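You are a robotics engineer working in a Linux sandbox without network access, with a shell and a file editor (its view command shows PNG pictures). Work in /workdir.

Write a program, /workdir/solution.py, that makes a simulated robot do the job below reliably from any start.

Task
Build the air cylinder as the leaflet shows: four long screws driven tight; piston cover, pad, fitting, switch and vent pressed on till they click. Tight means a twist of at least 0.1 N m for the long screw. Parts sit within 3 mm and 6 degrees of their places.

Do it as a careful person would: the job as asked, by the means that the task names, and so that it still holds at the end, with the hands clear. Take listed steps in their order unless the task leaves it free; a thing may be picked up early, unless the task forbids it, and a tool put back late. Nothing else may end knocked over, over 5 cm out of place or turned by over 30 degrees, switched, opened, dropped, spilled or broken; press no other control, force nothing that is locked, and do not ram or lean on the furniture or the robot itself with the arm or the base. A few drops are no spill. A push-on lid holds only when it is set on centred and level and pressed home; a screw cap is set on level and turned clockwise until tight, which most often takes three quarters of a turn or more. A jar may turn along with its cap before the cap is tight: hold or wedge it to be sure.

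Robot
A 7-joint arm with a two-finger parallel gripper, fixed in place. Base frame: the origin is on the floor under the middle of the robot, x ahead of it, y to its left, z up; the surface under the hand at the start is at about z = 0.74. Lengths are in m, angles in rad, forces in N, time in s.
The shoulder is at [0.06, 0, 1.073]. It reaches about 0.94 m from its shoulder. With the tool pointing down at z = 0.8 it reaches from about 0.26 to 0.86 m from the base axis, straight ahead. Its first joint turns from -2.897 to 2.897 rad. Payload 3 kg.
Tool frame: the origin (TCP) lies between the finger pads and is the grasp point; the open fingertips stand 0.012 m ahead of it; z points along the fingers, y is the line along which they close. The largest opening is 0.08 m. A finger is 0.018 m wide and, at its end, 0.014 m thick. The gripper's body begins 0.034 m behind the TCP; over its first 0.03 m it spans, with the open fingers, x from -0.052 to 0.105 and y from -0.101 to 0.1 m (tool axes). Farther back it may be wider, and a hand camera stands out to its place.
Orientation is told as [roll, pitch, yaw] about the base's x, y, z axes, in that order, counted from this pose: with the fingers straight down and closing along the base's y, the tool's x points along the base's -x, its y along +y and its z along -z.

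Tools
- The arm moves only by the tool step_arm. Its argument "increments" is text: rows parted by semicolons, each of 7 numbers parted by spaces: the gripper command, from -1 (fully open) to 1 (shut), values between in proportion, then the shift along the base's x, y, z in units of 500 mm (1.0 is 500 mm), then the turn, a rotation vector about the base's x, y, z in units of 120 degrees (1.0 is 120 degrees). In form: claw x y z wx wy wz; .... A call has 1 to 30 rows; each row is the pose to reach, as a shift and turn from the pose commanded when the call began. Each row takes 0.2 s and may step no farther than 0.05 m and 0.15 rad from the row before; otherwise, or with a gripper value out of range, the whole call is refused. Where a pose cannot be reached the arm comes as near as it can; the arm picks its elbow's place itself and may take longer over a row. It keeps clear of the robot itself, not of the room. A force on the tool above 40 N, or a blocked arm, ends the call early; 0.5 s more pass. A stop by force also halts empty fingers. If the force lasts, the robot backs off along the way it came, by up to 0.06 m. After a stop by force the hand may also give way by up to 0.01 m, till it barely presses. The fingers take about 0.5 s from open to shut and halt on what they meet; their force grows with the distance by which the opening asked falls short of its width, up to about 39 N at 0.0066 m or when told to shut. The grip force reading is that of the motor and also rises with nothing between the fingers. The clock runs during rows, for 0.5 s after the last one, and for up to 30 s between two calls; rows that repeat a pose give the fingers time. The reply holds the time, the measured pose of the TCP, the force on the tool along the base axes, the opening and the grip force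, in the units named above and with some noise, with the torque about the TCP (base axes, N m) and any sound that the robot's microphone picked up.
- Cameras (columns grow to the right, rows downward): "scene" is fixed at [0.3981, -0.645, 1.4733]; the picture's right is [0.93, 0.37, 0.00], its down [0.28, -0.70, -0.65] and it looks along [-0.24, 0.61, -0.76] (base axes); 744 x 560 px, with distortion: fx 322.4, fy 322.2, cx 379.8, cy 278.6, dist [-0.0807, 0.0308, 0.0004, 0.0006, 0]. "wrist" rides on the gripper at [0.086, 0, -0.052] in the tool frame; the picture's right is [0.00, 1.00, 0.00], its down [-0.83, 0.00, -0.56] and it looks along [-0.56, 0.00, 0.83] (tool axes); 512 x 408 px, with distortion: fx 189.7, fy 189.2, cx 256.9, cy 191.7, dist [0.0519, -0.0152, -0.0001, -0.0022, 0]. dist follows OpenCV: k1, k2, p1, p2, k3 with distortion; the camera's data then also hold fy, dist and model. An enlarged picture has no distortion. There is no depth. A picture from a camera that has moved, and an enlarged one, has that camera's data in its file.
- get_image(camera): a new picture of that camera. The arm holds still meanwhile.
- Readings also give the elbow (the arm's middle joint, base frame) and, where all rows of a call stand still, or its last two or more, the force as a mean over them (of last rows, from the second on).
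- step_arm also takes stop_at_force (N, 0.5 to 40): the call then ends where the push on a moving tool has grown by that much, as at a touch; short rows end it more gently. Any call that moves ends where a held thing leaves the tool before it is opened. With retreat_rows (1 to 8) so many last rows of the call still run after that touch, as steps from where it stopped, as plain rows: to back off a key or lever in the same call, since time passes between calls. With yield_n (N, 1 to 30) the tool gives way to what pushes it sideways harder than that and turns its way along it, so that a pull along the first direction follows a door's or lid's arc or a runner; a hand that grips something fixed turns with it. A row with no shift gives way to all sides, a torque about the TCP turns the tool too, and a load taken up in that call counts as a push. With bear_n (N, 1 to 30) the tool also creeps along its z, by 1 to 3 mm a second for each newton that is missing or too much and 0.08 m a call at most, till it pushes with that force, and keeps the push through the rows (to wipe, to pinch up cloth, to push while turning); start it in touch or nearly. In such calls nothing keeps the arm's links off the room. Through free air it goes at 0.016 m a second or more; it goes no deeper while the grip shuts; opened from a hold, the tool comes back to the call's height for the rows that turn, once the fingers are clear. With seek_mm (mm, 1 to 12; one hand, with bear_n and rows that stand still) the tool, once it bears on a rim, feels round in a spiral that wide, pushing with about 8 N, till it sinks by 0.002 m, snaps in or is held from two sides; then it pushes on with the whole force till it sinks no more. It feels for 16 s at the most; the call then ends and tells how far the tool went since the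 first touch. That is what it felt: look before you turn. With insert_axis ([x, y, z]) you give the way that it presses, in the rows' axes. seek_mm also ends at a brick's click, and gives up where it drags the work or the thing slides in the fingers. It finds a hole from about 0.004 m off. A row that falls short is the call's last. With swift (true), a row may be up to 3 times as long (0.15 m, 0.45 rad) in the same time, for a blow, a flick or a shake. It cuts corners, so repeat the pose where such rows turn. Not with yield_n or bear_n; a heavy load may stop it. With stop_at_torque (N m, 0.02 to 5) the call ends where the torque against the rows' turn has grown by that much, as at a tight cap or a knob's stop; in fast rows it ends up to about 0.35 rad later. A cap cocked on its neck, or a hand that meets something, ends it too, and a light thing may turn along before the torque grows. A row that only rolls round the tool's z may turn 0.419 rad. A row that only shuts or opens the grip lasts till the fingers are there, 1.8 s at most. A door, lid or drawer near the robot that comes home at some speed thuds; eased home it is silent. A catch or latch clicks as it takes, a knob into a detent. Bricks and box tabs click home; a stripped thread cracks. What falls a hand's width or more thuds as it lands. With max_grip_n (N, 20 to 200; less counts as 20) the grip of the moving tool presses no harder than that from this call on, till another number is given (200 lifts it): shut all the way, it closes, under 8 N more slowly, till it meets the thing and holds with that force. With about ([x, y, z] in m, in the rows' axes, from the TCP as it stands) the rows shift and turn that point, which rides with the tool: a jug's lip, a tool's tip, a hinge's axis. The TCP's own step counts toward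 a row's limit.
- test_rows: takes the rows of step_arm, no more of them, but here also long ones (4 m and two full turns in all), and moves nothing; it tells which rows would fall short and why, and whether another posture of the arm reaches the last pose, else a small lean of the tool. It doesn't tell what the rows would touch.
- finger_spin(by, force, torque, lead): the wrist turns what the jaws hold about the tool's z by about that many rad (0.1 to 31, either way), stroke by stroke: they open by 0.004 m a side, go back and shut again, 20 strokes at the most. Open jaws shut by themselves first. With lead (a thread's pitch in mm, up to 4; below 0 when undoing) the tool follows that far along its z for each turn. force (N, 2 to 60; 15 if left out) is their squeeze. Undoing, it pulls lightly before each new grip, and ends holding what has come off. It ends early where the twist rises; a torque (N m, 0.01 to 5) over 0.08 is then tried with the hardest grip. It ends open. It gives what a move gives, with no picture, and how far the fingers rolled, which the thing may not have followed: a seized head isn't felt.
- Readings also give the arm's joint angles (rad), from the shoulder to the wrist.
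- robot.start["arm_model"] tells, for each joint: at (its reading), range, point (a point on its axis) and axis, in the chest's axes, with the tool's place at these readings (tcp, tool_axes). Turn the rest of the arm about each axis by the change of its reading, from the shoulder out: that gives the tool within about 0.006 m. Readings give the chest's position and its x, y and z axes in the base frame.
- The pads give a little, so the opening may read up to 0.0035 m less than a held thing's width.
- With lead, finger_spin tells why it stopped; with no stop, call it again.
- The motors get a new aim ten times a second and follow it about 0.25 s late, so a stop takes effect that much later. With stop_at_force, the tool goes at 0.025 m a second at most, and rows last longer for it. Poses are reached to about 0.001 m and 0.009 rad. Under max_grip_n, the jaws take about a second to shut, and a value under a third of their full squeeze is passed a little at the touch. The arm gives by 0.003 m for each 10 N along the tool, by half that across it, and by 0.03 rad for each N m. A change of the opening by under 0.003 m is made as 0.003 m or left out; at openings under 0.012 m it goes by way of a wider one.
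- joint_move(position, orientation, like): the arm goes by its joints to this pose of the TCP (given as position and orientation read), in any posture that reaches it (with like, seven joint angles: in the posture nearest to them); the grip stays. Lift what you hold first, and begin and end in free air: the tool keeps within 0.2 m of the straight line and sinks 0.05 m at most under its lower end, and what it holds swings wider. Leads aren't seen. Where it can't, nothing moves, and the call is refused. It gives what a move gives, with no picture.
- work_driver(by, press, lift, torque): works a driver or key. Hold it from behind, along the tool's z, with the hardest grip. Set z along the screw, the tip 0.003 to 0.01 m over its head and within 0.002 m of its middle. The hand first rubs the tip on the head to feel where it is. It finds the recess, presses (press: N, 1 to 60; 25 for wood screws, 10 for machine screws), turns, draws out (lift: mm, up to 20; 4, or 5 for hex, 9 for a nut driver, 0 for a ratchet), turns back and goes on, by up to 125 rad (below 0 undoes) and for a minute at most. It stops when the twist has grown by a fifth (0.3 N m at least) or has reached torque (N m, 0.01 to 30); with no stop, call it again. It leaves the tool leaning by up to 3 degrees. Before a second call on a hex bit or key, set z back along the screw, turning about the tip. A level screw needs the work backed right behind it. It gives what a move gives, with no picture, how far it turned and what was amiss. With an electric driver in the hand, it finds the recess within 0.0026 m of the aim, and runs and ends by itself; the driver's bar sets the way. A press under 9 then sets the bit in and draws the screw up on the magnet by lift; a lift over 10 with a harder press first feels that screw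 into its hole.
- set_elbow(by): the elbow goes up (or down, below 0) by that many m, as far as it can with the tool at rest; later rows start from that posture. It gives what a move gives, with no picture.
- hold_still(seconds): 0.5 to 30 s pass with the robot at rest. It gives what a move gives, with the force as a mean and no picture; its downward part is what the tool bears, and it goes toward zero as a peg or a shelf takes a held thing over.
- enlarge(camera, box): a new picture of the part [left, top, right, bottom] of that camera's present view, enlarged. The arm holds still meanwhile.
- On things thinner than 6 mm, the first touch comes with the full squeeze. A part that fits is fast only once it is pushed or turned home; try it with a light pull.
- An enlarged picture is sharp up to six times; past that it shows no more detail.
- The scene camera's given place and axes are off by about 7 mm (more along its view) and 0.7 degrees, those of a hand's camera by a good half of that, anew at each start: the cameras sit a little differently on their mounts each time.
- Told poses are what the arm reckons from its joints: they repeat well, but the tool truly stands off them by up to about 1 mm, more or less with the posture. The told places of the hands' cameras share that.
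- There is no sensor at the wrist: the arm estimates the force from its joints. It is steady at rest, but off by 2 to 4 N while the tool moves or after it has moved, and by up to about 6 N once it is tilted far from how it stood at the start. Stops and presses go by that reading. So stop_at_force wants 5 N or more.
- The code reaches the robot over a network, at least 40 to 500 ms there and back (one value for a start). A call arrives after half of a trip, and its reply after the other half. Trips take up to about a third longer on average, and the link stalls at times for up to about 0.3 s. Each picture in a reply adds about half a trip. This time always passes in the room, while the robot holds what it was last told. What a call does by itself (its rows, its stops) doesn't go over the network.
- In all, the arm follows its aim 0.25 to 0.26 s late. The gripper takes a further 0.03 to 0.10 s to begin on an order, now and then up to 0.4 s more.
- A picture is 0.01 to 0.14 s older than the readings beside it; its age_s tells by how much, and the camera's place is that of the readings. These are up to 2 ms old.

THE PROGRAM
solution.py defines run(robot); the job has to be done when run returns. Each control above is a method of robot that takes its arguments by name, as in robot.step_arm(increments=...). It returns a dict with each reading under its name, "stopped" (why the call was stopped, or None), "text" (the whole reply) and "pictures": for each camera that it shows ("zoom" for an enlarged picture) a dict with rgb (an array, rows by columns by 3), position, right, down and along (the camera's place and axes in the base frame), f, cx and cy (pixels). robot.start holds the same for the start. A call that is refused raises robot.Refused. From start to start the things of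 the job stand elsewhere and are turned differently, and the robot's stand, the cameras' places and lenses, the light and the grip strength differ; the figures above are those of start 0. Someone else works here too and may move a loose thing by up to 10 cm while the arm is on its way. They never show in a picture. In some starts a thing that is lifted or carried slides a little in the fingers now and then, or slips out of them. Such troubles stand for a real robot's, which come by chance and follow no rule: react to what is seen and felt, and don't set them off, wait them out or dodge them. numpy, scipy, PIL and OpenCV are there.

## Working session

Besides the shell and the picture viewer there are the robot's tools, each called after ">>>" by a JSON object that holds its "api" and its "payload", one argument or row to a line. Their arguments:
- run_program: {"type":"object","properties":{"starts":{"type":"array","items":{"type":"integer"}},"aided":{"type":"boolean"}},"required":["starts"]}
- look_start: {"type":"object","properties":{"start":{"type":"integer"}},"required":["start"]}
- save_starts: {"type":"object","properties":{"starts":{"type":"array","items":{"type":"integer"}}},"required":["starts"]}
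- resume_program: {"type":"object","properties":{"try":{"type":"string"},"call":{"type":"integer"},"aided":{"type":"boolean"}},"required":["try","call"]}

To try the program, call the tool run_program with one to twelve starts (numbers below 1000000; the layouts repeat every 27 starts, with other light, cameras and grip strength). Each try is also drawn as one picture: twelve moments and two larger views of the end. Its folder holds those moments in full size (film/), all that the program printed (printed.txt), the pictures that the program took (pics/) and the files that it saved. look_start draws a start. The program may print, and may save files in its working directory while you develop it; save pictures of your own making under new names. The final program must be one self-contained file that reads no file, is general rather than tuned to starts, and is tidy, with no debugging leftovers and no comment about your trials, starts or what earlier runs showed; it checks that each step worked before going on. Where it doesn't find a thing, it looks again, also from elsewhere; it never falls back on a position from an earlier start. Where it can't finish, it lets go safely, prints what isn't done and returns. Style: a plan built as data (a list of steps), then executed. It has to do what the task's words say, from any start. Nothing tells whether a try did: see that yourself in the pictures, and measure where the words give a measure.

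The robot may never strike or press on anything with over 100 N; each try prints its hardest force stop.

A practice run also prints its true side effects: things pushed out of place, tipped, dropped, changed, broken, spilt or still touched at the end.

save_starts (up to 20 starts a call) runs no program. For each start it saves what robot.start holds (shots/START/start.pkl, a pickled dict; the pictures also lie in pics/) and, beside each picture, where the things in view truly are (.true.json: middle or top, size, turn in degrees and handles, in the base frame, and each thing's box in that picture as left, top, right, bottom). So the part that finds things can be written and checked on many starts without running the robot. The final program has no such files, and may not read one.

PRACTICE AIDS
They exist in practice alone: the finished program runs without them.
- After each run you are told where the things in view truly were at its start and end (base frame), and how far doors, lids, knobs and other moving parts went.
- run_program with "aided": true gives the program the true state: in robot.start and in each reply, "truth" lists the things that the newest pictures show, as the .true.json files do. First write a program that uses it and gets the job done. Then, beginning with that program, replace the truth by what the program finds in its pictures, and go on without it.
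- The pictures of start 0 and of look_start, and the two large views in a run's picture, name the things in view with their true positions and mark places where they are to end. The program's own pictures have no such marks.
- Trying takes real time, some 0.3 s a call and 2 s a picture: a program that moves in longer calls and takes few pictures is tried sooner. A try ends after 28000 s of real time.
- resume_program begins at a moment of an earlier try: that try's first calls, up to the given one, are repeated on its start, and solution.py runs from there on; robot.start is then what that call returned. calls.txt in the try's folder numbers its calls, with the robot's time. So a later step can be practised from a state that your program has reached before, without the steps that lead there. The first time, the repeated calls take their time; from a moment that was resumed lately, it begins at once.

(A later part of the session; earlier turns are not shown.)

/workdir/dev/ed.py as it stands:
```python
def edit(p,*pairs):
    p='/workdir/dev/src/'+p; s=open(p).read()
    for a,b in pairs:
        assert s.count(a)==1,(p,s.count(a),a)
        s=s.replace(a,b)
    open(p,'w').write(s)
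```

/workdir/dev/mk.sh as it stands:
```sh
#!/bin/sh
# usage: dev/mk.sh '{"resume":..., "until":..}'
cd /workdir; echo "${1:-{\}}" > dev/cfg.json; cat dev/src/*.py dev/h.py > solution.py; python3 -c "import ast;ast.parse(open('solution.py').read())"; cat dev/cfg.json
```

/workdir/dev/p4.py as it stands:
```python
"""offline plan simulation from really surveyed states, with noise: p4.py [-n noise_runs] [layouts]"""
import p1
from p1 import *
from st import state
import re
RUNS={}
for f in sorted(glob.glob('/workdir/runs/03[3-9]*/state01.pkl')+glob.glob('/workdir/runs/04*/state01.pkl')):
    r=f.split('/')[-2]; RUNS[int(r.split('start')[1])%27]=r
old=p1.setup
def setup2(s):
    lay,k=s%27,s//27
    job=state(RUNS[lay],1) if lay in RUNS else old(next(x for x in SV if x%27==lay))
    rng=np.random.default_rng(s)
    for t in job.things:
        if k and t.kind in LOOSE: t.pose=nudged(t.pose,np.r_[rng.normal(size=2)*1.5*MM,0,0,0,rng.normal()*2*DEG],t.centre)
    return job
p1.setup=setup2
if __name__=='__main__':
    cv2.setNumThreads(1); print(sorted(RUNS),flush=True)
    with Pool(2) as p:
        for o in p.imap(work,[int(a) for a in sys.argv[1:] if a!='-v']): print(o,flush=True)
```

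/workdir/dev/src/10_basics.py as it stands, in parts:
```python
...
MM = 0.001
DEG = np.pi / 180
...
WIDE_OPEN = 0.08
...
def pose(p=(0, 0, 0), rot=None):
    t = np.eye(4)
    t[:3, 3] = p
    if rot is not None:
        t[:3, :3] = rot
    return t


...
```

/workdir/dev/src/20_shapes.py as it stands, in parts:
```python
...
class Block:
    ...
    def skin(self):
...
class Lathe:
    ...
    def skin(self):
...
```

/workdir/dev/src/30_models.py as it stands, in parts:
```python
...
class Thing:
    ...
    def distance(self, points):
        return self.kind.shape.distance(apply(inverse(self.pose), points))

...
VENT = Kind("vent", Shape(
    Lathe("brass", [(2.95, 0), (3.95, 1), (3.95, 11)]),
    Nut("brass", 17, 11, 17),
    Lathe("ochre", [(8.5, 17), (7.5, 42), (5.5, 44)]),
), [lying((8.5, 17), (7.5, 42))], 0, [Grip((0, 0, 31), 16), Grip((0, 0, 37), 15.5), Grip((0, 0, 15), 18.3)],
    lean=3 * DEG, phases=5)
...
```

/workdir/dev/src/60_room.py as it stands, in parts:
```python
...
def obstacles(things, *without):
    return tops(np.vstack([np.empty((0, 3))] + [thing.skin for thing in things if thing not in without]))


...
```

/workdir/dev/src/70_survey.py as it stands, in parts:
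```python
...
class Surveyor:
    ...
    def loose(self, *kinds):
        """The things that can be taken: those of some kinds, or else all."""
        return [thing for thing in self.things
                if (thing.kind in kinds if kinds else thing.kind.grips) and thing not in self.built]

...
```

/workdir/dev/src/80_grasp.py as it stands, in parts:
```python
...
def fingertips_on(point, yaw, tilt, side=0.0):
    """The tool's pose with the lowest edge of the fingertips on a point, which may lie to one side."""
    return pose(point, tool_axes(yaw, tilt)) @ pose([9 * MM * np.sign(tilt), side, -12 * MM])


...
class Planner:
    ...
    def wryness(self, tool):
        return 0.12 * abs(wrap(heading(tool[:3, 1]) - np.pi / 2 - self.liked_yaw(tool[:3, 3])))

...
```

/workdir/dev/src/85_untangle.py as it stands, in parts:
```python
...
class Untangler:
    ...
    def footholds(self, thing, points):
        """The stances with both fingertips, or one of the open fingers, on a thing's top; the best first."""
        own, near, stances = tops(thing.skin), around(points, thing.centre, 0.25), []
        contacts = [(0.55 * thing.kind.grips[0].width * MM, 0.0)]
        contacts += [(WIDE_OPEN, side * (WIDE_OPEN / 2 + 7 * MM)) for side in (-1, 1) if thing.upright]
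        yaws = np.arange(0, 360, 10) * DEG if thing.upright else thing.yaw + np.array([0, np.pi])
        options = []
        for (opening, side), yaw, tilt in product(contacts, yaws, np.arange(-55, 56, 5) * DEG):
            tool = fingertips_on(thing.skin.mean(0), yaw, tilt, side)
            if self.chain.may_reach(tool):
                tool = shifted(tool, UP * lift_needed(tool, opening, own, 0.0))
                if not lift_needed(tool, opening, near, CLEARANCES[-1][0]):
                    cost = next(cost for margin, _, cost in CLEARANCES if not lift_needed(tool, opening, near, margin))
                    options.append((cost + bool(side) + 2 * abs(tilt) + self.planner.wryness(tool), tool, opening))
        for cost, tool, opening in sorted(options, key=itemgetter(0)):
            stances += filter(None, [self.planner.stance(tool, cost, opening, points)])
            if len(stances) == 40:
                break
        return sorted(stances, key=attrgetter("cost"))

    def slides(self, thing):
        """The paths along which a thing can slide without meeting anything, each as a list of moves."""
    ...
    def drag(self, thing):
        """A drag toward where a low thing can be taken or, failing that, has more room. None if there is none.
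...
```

View /workdir/dev/show.png

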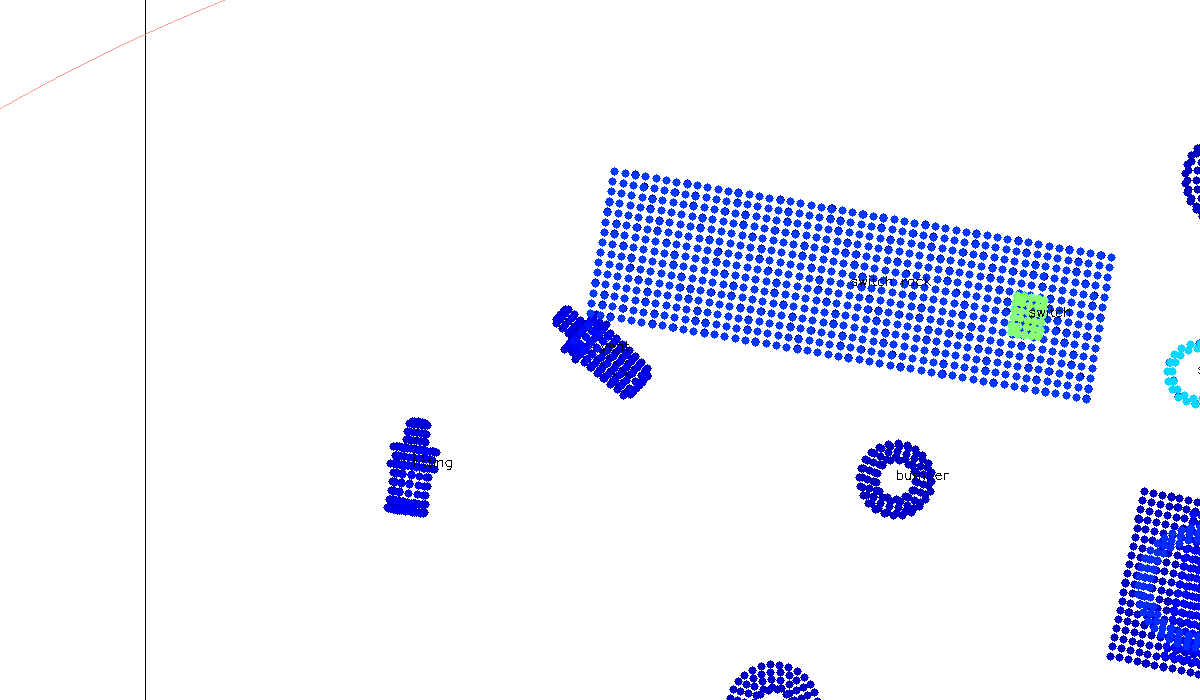

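```bash
cd /workdir; export OMP_NUM_THREADS=1 OPENBLAS_NUM_THREADS=1; cat > dev/q1.py <<'E'
import p4
from p4 import *
for s in (30,3,138,165,192,219,246):
    job=setup2(s); u=job.untangler
    v=job.surveyor.loose(VENT)[0]; rack=[t for t in job.things if t.kind.name=='switch rack'][0]
    pts=obstacles(job.things,v)
    st=u.footholds(v,pts); paths=list(u.slides(v))
    print(s,'gap %.1f'%(rack.distance(v.skin).min()/MM),'stances',len(st),[round(x.cost,1) for x in st[:3]],'paths',len(paths),'drag',bool(u.drag(v)),flush=True)
E
python3 dev/q1.py; sed -n 1,213p dev/src/30_models.py
```

```text
30 gap 0.2 stances 0 [] paths 34 drag False
3 gap 2.2 stances 4 [np.float64(3.7), np.float64(3.9), np.float64(4.7)] paths 31 drag True
138 gap 1.9 stances 0 [] paths 32 drag False
165 gap -0.1 stances 0 [] paths 32 drag False
192 gap 2.2 stances 4 [np.float64(3.7), np.float64(3.9), np.float64(4.7)] paths 31 drag True
219 gap 2.1 stances 0 [] paths 35 drag False
246 gap 3.2 stances 6 [np.float64(3.7), np.float64(3.9), np.float64(4.1)] paths 31 drag True
# ---------------------------------------------------------------- the things of the job

@dataclass(eq=False)
class Grip:
    """A way to hold a thing, in mm and degrees."""
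    point: tuple                # midway between the fingers, in the thing's frame
    width: float
    depth: float = 9            # how far the fingertips go down past the point
    spins: tuple = ()           # turns of the hand about the thing's axis; any if it is round
    tilts: tuple = (-90, 90)    # how far the camera's side may be lowered and raised
    closed: float = 0           # the opening to ask for; a soft thing is gripped lightly
    squash: float = 0.001       # the share of its width that it may lose between the fingers


@dataclass(eq=False)
class Kind:
    """What is known of a sort of thing beforehand."""
    name: str
    shape: Shape
    rests: list                 # the ways it may stand or lie at first, as poses over a point of the bench
    folds: int = 0              # how often it looks the same in a turn about its axis; 0 if round
    grips: tuple = ()
    flips: bool = False         # either end may be up
    lean: float = 1 * DEG       # how far it may lean from a rest
    rise: float = 1 * MM        # how far it may lie above a rest
    phases: int = 1             # how many turns about its axis to try in a picture
    tumbles: tuple = ()         # further ways in which it may lie after a fall
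    holes: tuple = ()           # (x, y, z, radius) in mm; they tell which way round a block lies

    def likenesses(self, steps=24):
        """The turns in its own frame that leave it as it was."""
        spins = spins_of(self.folds or steps)
        flip = pose(2 * self.shape.centre * UP, turn(EY * np.pi))
        return spins + [flip @ spin for spin in spins if self.flips]


@dataclass(eq=False)
class Thing:
    kind: Kind
    pose: np.ndarray

    @property
    def centre(self):
        return apply(self.pose, self.kind.shape.centre)

    @property
    def skin(self):
        return apply(self.pose, self.kind.shape.skin)

    @property
    def upright(self):
        return abs(self.pose[2, 2]) > 0.7

    @property
    def tumbled(self):
        ups = [self.pose[2, 2], -self.pose[2, 2]][:1 + self.kind.flips]
        return all(abs(rest[2, 2] - up) > 0.5 for rest, up in product(self.kind.rests, ups))

    @property
    def yaw(self):
        return heading(self.pose[:3, 0]) * bool(self.kind.folds) if self.upright else heading(self.pose[:3, 2])

    def distance(self, points):
        return self.kind.shape.distance(apply(inverse(self.pose), points))

    def hides(self, points, eye):
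        back = inverse(self.pose)
        return self.kind.shape.hides(apply(back, points), apply(back, eye))


def standing(height=0.0):
    return pose(UP * height * MM)


def lying(near, far):
    """The rest of a turned body on two points of its profile, (radius, height) in mm."""
    rot = turn(EY * (np.pi / 2 + np.arctan2(near[0] - far[0], far[1] - near[1])))
    return pose(-rot @ np.array([near[0], 0, near[1]]) * MM, rot)


def tipped(axis, degrees, height):
    """The rest of a thing that has tipped about an axis, with its origin at a height in mm."""
    return pose(UP * height * MM, turn(axis * degrees * DEG))


def ring_kind(name, paint, outer, inner, bevel=1.0):
    return Kind(name, Shape(ring(paint, outer, inner, 8, bevel)), [standing()], 0, [Grip((0, 0, 4), outer, 3)], True,
                tumbles=[tipped(EY, 90, outer / 2)])


def rack_kind(name, x, y, height):
    return Kind(name, Shape(Block("wood", (-x, -y, 0), (x, y, height))), [standing()], 2)


BOLTS = [(x, y) for x in (-21.05, 21.05) for y in (-21.05, 21.05)]
PORT, POCKET, VENT_HOLE = (52.2, 0), (-49.7, 0), (0, 46.6)

FIXTURE = Kind("fixture", Shape(
    Block("grey", (-90, -55, 0), (90, 55, 12), 0.7),
    Block("grey", (-63.3, -29, 12), (67.7, 29, 34), 0.5),
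    Block("yellow", (-70, -53, 11.7), (70, -47.4, 12.1)),
    Lathe("steel", [(19.8, 34), (19.8, 42.5), (18.3, 44)], [(6.05, 34), (6.05, 43), (7.05, 44)]),
    lines=[circle(5.67, 34, at) for at in BOLTS] + [circle(5.1, 34, PORT)] + rectangle(-55.1, -7.4, -44.3, 7.4, 34),
), [standing()], 1)
LEAFLET = Kind("leaflet", Shape(Block("paper", (-211, 0, -2), (211, 301, 0))), [tipped(EX, 60, 2)], 1)
DRIVER_RACK = rack_kind("driver rack", 95, 35, 70)
SCREW_RACK = rack_kind("screw rack", 85, 30, 58)
SWITCH_RACK = rack_kind("switch rack", 105, 30, 22)
CAP_HOLDER = rack_kind("cap holder", 55, 25, 11.3)
GASKET_HOLDER = Kind("gasket holder", Shape(
    Block("wood", (-30, -35, 0), (30, 35, 8)), Block("wood", (-8, -30, 8), (8, 30, 16))), [standing()], 2)
HAND_DRIVER = Kind("hand driver", Shape(
    Lathe("lemon", [(10, 85), (11, 105), (15, 130), (15, 185), (11, 197)])), [standing()])
BIT_TIP = 7
DRIVER = Kind("electric driver", Shape(
    Lathe(NO_PAINT, [(0.8, BIT_TIP), (3.3, BIT_TIP + 5), (3.3, 92)], edges=False),
    Lathe(NO_PAINT, [(4.5, 92), (14.2, 99.5), (14.2, 117)]),
    Block("scarlet", (-4, -32, 104), (4, 0, 112), 0.8),
    Block("scarlet", (-21, -21, 117), (21, 21, 226), 6.5),
    lines=rectangle(-5.2, -1.2, 5.2, 1.2, 226) + rectangle(-1.2, -5.2, 1.2, 5.2, 226)
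    + [side[:, ::-1] for x in (-21.05, 21.05) for side in rectangle(131.4, -13, 195.5, 13, x)],
), [standing()], 1,
    [Grip((0, 0, 206), 42, spins=(0, 90, 180), tilts=(-90, 3)), Grip((0, 0, 170), 42, spins=(0, 90, 180, 270))],
    tumbles=[tipped(EY, 90, 21), tipped(EY, -90, 21), tipped(EX, -90, 21)])

SWITCH = Kind("switch", Shape(
    Block("orange", (-4, -6, 0), (4, 6, 14), 1), Block("orange", (-6, -8, 14), (6, 8, 54), 1.3),
    lines=[circle(2, 54)]), [standing(8)], 2,
    [Grip((0, 0, 44), 16, spins=(0, 180)), Grip((0, 0, 44), 12, spins=(90, 270))],
    tumbles=[tipped(EY, 90, 6), tipped(EX, 90, 8)])
GASKET = Kind("gasket", Shape(ring("red", 49.8, 40.3, 4, 0, 0)), [standing(16)], 0,
              [Grip((0, 0, 3), 50, 3.5), Grip((0, 0, 4), 50, 3)], True, tumbles=[standing()])
FITTING = Kind("fitting", Shape(
    Lathe("steel", [(3, 0), (4, 1), (4, 11.45)]),
    Nut("steel", 15.8, 11.45, 18.6),
    Lathe("black", [(7.3, 18.6), (7.3, 33.8)]),
    Lathe("blue", [(7.7, 33.8), (7.7, 37.05), (7.3, 37.45)], [(2.9, 33.8), (2.9, 37.05), (3.3, 37.45)]),
), [lying((7.9, 18), (7.7, 37))], 0, [Grip((0, 0, 31), 15), Grip((0, 0, 35), 15), Grip((0, 0, 15), 17)],
    lean=3 * DEG, phases=5, tumbles=[tipped(EY, 180, 37.45)])
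ROD = Kind("rod", Shape(
    Lathe("steel", [(4.8, 0), (5.8, 1), (5.8, 8), (18.5, 8), (18.5, 13)]),
    Lathe("steel", [(10, 13), (10, 37), (9, 38)]),
    Lathe("steel", [(8, 38), (8, 141.5), (7, 142.5), (5, 142.5), (5, 154.5), (4, 155.5)]),
), [standing(), lying((18.5, 13), (8, 142))], 0,
    [Grip((0, 0, z), 16) for z in (131, 95, 70, 52)] + [Grip((0, 0, 29), 20)], rise=4 * MM)
SEAL = ring_kind("seal", "blue", 39.3, 20.6)
MAGNET = ring_kind("magnet", "brown", 37.1, 20.7)
COVER = ring_kind("piston cover", "white", 37.1, 16.5, 0)
SPRING = Kind("spring", Shape(Coil("steel", 11.55, 1, 40, 8)), [standing()], 0, [Grip((0, 0, 30), 25)], True,
              phases=8, tumbles=[tipped(EY, 90, 12.5)])
BUMPER = ring_kind("bumper", "yellow", 30.1, 16.5)
BARREL = Kind("barrel", Shape(ring("grey", 48, 40.3, 100, 0.5, 1.2)), [standing()], 0,
              [Grip((0, 0, 96), 48, 7), Grip((0, 0, 80), 48)], True, tumbles=[tipped(EY, 90, 24)])
CAP = Kind("front cap", Shape(
    Block("grey", (-28.8, -28.8, 0), (28.8, 59.6, 18), 0.5),
    Lathe("grey", [(18.8, -6), (19.8, -5), (19.8, 0)], edges=False),
    lines=[circle(3.9, z, at) for at in BOLTS for z in (0, 18)]
    + [circle(12.2, 18), circle(12.2, -6), circle(18.8, -6), circle(4.85, 18, VENT_HOLE)],
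), [tipped(EX, -6, 7)], 1,
    [Grip((0, y, 9), 57.6, 8, (90, 270)) for y in (16, 30, 2, 42, -10)]
    + [Grip((0, y, 14), 57.6, 5, (90, 270)) for y in (16, 34, -2, 48, -17)], lean=8 * DEG, rise=4 * MM,
    tumbles=[tipped(EY, 180, 18), tipped(EX, 90, 28.8), tipped(EX, -90, 59.6)],
    holes=[(*at, z, 3) for at in BOLTS for z in (0, 18)] + [(0, 0, 18, 11), (0, 0, -6, 11), (*VENT_HOLE, 18, 4)])
SCREW = Kind("long screw", Shape(
    Lathe("steel", [(2.3, 0), (3, 0.7), (3, 130.5), (5.4, 130.5), (5.4, 133.6), (4.5, 134.5)])),
    [], 0, [Grip((0, 0, 119), 6, tilts=(-7, 7)), Grip((0, 0, 114), 6), Grip((0, 0, 95), 6)],
    tumbles=[lying((3, 0.7), (5.4, 132))])
BUSH = Kind("bush", Shape(
    Lathe("brass", [(10.75, 0), (10.75, 16.5), (15, 16.5), (15, 20.5), (14.5, 21)], [(8.3, 0), (8.3, 20), (9.3, 21)]),
), [standing()], 0, [Grip((0, 0, 19), 30, 5), Grip((0, 0, 6), 21.5)],
    tumbles=[lying((10.75, 0), (15, 16.5)), tipped(EY, 180, 21)])
WIPER = ring_kind("wiper", "green", 26, 16.5)
PAD = Kind("pad", Shape(Lathe("black", [(18, 0), (18, 20.7), (15.2, 23.5)]), lines=[circle(5.5, 0)]), [standing()], 0,
           [Grip((0, 0, 14), 36, closed=31, squash=0.05)], tumbles=[tipped(EY, 90, 18), tipped(EY, 180, 23.5)])
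VENT = Kind("vent", Shape(
    Lathe("brass", [(2.95, 0), (3.95, 1), (3.95, 11)]),
    Nut("brass", 17, 11, 17),
    Lathe("ochre", [(8.5, 17), (7.5, 42), (5.5, 44)]),
), [lying((8.5, 17), (7.5, 42))], 0, [Grip((0, 0, 31), 16), Grip((0, 0, 37), 15.5), Grip((0, 0, 15), 18.3)],
    lean=3 * DEG, phases=5)

LOOSE = [FITTING, ROD, SEAL, MAGNET, SEAL, COVER, SPRING, BUMPER, BARREL, CAP, BUSH, WIPER, PAD, VENT]
FURNITURE = {       # with what belongs to each piece, in its frame
    LEAFLET: [(LEAFLET, pose([0, 0.301, 0], turn(EX * -120 * DEG)))],
    DRIVER_RACK: [(DRIVER, pose([-0.0425, 0, 0])), (HAND_DRIVER, pose([0.0425, 0, 0]))],
    SCREW_RACK: [(SCREW, pose([x, 0, 0.008])) for x in (-0.06, -0.02, 0.02, 0.06)],
    SWITCH_RACK: [(SWITCH, pose([0.075, 0, 0.008]))],
    GASKET_HOLDER: [(GASKET, standing(16))],
    CAP_HOLDER: [],
}


@lru_cache
def fingers_shape(opening_mm):
    """The fingers in the tool's frame."""
    gap = opening_mm / 2
    return Shape(*[Block("black", (-x, side * (gap + y0), z0), (x, side * (gap + y1), z1)) for side in (-1, 1)
                   for x, y0, y1, z0, z1 in [(9, 0, 14, -6, 12), (10, 4, 20, -20, -6), (11, 4, 27, -35, -20)]])


PALM = Shape(Block("white", (-23, -104, -50), (23, 104, -34)), Block("white", (-28, -104, -70), (28, 104, -50)),
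             Block("white", (-32, -104, -104), (32, 104, -70)), Block("black", (-53, -16, -77), (-23, 16, -34)))
WRIST = Shape(Block("black", (23, -7, -92), (75, 7, -55)), Block("black", (68, -16, -70), (91, 16, -34)),
              Block("black", (91, -16, -66), (98, 16, -38)), Block("black", (98, -16, -62), (105, 16, -46)),
              Block("white", (-45, -45, -170), (45, 45, -104)), Block("white", (-33, -95, -152), (33, 95, -104)))


@lru_cache
def hand_kind(opening_mm):
    """What the wrist camera can see of the hand."""
    return Kind("hand", Shape(*fingers_shape(opening_mm).solids, *PALM.solids), [])
```

```bash
cd /workdir; export OMP_NUM_THREADS=1 OPENBLAS_NUM_THREADS=1; cp -r dev/src dev/src_bak5; python3 - <<'E'
import sys; sys.path.insert(0,'dev'); from ed import edit
edit('85_untangle.py',
('''        contacts = [(0.55 * thing.kind.grips[0].width * MM, 0.0)]
        contacts += [(WIDE_OPEN, side * (WIDE_OPEN / 2 + 7 * MM)) for side in (-1, 1) if thing.upright]
''','''        narrow, ends = 0.55 * thing.kind.grips[0].width * MM, (-1, 1)
        contacts = [(narrow, 0.0, 0.0)]     # the opening, and how far beside the tool and along the thing they meet
        contacts += [(WIDE_OPEN, end * (WIDE_OPEN / 2 + 7 * MM), 0.0) if thing.upright else (narrow, 0.0, end * 8 * MM)
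                     for end in ends]
'''),
('''        for (opening, side), yaw, tilt in product(contacts, yaws, np.arange(-55, 56, 5) * DEG):
            tool = fingertips_on(thing.skin.mean(0), yaw, tilt, side)
''','''        for (opening, side, along), yaw, tilt in product(contacts, yaws, np.arange(-55, 56, 5) * DEG):
            tool = fingertips_on(thing.skin.mean(0) + along * thing.pose[:3, 2], yaw, tilt, side)
'''),
('''                    options.append((cost + bool(side) + 2 * abs(tilt) + self.planner.wryness(tool), tool, opening))
''','''                    cost += bool(side or along) + 2 * abs(tilt) + self.planner.wryness(tool)
                    options.append((cost, tool, opening))
'''),
('''        narrow, ends = 0.55 * thing.kind.grips[0].width * MM, (-1, 1)
''','''        narrow = 0.55 * thing.kind.grips[0].width * MM
'''),
('for end in ends]','for end in (-1, 1)]'))
E
python3 dev/q1.py; timeout 500 python3 dev/p4.py 30 138 165 219
```

```text
30 gap 0.2 stances 10 [np.float64(4.8), np.float64(4.9), np.float64(5.1)] paths 34 drag True
3 gap 2.2 stances 23 [np.float64(2.7), np.float64(2.9), np.float64(3.1)] paths 31 drag True
138 gap 1.9 stances 15 [np.float64(2.7), np.float64(2.9), np.float64(3.1)] paths 32 drag True
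165 gap -0.1 stances 10 [np.float64(4.7), np.float64(4.9), np.float64(5.1)] paths 32 drag True
192 gap 2.2 stances 23 [np.float64(2.7), np.float64(2.9), np.float64(3.1)] paths 31 drag True
219 gap 2.1 stances 13 [np.float64(2.8), np.float64(3.8), np.float64(4.9)] paths 35 drag True
246 gap 3.2 stances 27 [np.float64(2.7), np.float64(2.9), np.float64(3.1)] paths 31 drag True
[1, 2, 4, 6, 7, 8, 10, 11, 12, 13, 14, 15, 16, 17, 18, 19, 20, 21, 22, 23, 24, 25, 26]
30 53s [aside rod 2.6/0.3 by 399]; [DRAG front cap 0.2 op31 t-5 by [  5. -19.] tw 45]; [DRAG vent 4.8 op8 t5 by [ -6. -70.] tw 0]; (32s); itting 3.1/1.1 t-26/65 f3 2s; **nopush seal slack:True remedy:barrel; **nopush magnet slack:True remedy:barrel; nt cap 3.1/0.7 t-25/-25 f1 1s; [DRAG bush 3.3 op80 t-30 by [ -5. -58.] tw 0]; (no wiper); driver 0.6 t-35
138 49s [aside rod 2.5/0.4 by 395]; [DRAG front cap 0.2 op31 t-5 by [  5. -19.] tw 45]; [DRAG vent 2.7 op8 t5 by [ 18. -68.] tw 0]; (31s); itting 3.1/1.1 t-26/65 f3 1s; **nopush seal slack:True remedy:barrel; **nopush magnet slack:True remedy:barrel; [DRAG bush 3.3 op80 t-30 by [ 15. -57.] tw 0]; (no wiper); driver 0.6 t-35
165 52s [aside rod 2.6/0.3 by 400]; [DRAG front cap 0.2 op31 t-5 by [ 33. -23.] tw 45]; [DRAG vent 4.7 op8 t5 by [ -6. -70.] tw 0]; (31s); itting 3.0/1.1 t-26/65 f3 2s; **nopush seal slack:True remedy:barrel; **nopush magnet slack:True remedy:barrel; nt cap 3.0/0.7 t-25/-25 f1 1s; [DRAG bush 3.7 op80 t30 by [ 15. -57.] tw 0]; (no wiper); driver 0.6 t-35
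219 53s [aside rod 2.8/0.3 by 396]; [DRAG front cap 0.2 op31 t-5 by [ 33. -23.] tw 45]; [DRAG vent 2.8 op8 t5 by [ 18. -68.] tw 0]; (32s); itting 3.1/1.1 t-26/65 f3 2s; **nopush seal slack:True remedy:barrel; **nopush magnet slack:True remedy:barrel; [DRAG bush 3.4 op80 t-30 by [ -5. -58.] tw 0]; (no wiper); driver 0.6 t-35
```

```bash
cd /workdir; dev/mk.sh '{}'; cat dev/h.py; cat dev/lg.sh
```

```text
{}


# ---------------------------------------------------------------- DEV HARNESS
import pickle, os, json, time, traceback
CFG = json.load(open('/workdir/dev/cfg.json'))
KINDS = {k.name: k for k in list(globals().values()) if isinstance(k, Kind)}
TIMES = {}; LOG = []; PICS = [0]; CLOCK = [0.0]; CALLS = [0]
def fmt(v):
    if isinstance(v, str) or v is None: return str(v)
    a = np.asarray(v, float)
    return '%.2f' % a if a.ndim == 0 else '[' + ' '.join('%.2f' % x for x in a.ravel()) + ']'
def log(s):
    with open('log.txt', 'a') as f: f.write('%6.1f %s\n' % (CLOCK[0], s))
def NOTE(*a, view=None, things=(), quiet=False, **k):
    tag = ''
    if view is not None:
        PICS[0] += 1; tag = ' #%d' % PICS[0]
        pickle.dump(dict(rgb=view.rgb, f=view.f, c=view.centre + 0.5, camera=view.camera, tool=view.tool, hand=view.hand.kind.shape.solids[0].centre, bench=view.bench,
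                         opening=JOB[0].arm.opening, things=[(t.kind.name, t.pose) for t in things], all=[(t.kind.name, t.pose) for t in JOB[0].pilot.things], tag=' '.join(map(str, a))), open('v%03d.pkl' % PICS[0], 'wb'))
    log(' '.join(map(str, a)) + ' ' + ' '.join(f'{n}={fmt(v)}' for n, v in k.items()) + tag)
JOB = [None]
class Tap:
    def __init__(s, robot, start): s.robot, s.start, s.Refused, s.last = robot, start, robot.Refused, robot.start
    def __getattr__(s, n):
        f = getattr(s.robot, n)
        def call(**k):
            t0 = time.time()
            try: r = f(**k); TIMES[n] = np.add(TIMES.get(n, 0), [1, time.time() - t0])
            except s.Refused as e:
                log(f'   REFUSED {n}: {e}'); raise
            CLOCK[0] = r.get('clock', CLOCK[0]); CALLS[0] += 1
            if 'position' in r: s.last = r
            extra = [x for x in r if x not in ('clock', 'position', 'orientation', 'ft_force', 'moment', 'gripper_width', 'grip_force', 'joint angles', 'elbow', 'chest position', 'chest axes', 'stopped', 'text', 'pictures', 'truth', 'mean force') and not x.startswith(('joints allow', 'stopped in', 'stops so far'))]
            if r.get('stopped') or (extra and n != 'enlarge'): log(f'   {n}: stopped={str(r.get("stopped"))[:60]} F={fmt(r.get("ft_force", 0))} ' + ' '.join(f'{x}={r[x]}' for x in extra))
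            with open('replies.txt', 'a') as g: g.write(f'--- {CALLS[0]} {n} ' + ' '.join(f'{a}={b}' for a, b in k.items() if a != 'increments') + '\n' + r.get('text', '') + '\n')
            return r
        return call
def pack(t): return (t.kind.name, t.pose)
def save_state(job, name, index):
    sv, cam = job.surveyor, job.surveyor.camera
    start = dict(job.arm.robot.start); load = None
    if job.pilot.load:
        k = job.hand.taken; g = k.grasp
        load = dict(load=pack(job.pilot.load), thing=pack(k.thing), grip=k.thing.kind.grips.index(g.grip), g=(g.tool, g.hold, g.cost), pick=vars(k.pick), place=vars(k.place))
    pickle.dump(dict(start=start, index=index, calls=CALLS[0], things=[pack(t) for t in sv.things], built=[sv.things.index(t) for t in sv.built], load=load, home=job.racked_driver.pose if job.racked_driver else None, fallen=[k.name for k in sv.fallen], outline=sv.outline,
                     told_mount=cam.told_mount, error=cam.error, bench=cam.bench, offset=job.arm.offset, claw=job.arm.claw), open(f'state{index:02d}.pkl', 'wb'))
    log(f'== STATE {index} call {CALLS[0]} real {time.time() - T0:.0f}: {name}')
def load_state(robot, path):
    d = pickle.load(open(path, 'rb')); job = Job(Tap(robot, d['start'])); sv, cam = job.surveyor, job.surveyor.camera
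    un = lambda a: Thing(KINDS[a[0]], a[1])
    sv.things.extend(un(a) for a in d['things']); sv.built.extend(sv.things[i] for i in d['built']); sv.fixture = sv.built[0]
    cam.told_mount, cam.error, cam.bench, job.arm.offset, job.arm.claw = d['told_mount'], d['error'], d['bench'], d['offset'], d['claw']
    job.racked_driver = Thing(DRIVER, d['home']) if d.get('home') is not None and all(t.tumbled for t in sv.loose(DRIVER)) else sv.loose(DRIVER)[0]
    sv.fallen.update(KINDS[k] for k in d.get('fallen', []))
    sv.outline = d['outline'] if 'outline' in d else apply(sv.fixture.pose, [[-.6,-.19,0],[.6,-.19,0],[.6,.41,0],[-.6,.41,0]])[:, :2].astype(np.float32)
    if d.get('load'):
        L = d['load']; job.pilot.load = un(L['load']); th = un(L['thing'])
        job.hand.taken = Transfer(th, Grasp(th.kind.grips[L['grip']], *L['g']), Stance(**L['pick']), Stance(**L['place'])); job.pilot.grip = job.hand.taken.grasp.grip
    CALLS[0] = d['calls']
    if 'position' in robot.start: job.arm.read(robot.start)
    else: job.arm.read(job.arm.robot.hold_still(seconds=0.5))
    return job, d['index']
T0 = time.time()
def run(robot):
    try:
        if CFG.get('resume'):
            job, first = load_state(robot, CFG['resume']); first = CFG.get('first', first)
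        else:
            job, first = Job(Tap(robot, robot.start)), 0
        JOB[0] = job
        if CFG.get('exec'): exec(open(CFG['exec']).read(), {**globals(), 'job': job})
        last = min(len(PLAN), CFG.get('until', 99))
        for index, step in list(enumerate(PLAN))[first:last]:
            if index: save_state(job, step, index)
            job.do(step)
            if not index: log('found: ' + ', '.join(t.kind.name for t in job.surveyor.things))
        save_state(job, 'end', max(first, last))
        job.finish()
    except Exception:
        log(traceback.format_exc()); print('EXC', traceback.format_exc()[-300:])
    print('real %.0f s' % (time.time() - T0), {k: v.round().tolist() for k, v in TIMES.items()}, 'cpu %.0f' % time.process_time())
#!/bin/sh
grep -v '  confirm\|  found\| aim \|pressing\|rehearsed\|step_arm: stopped=stopped in row .*changed\|draw out\|STATE\| grip ' /workdir/runs/$1/log.txt | cut -c1-${2:-150}
```

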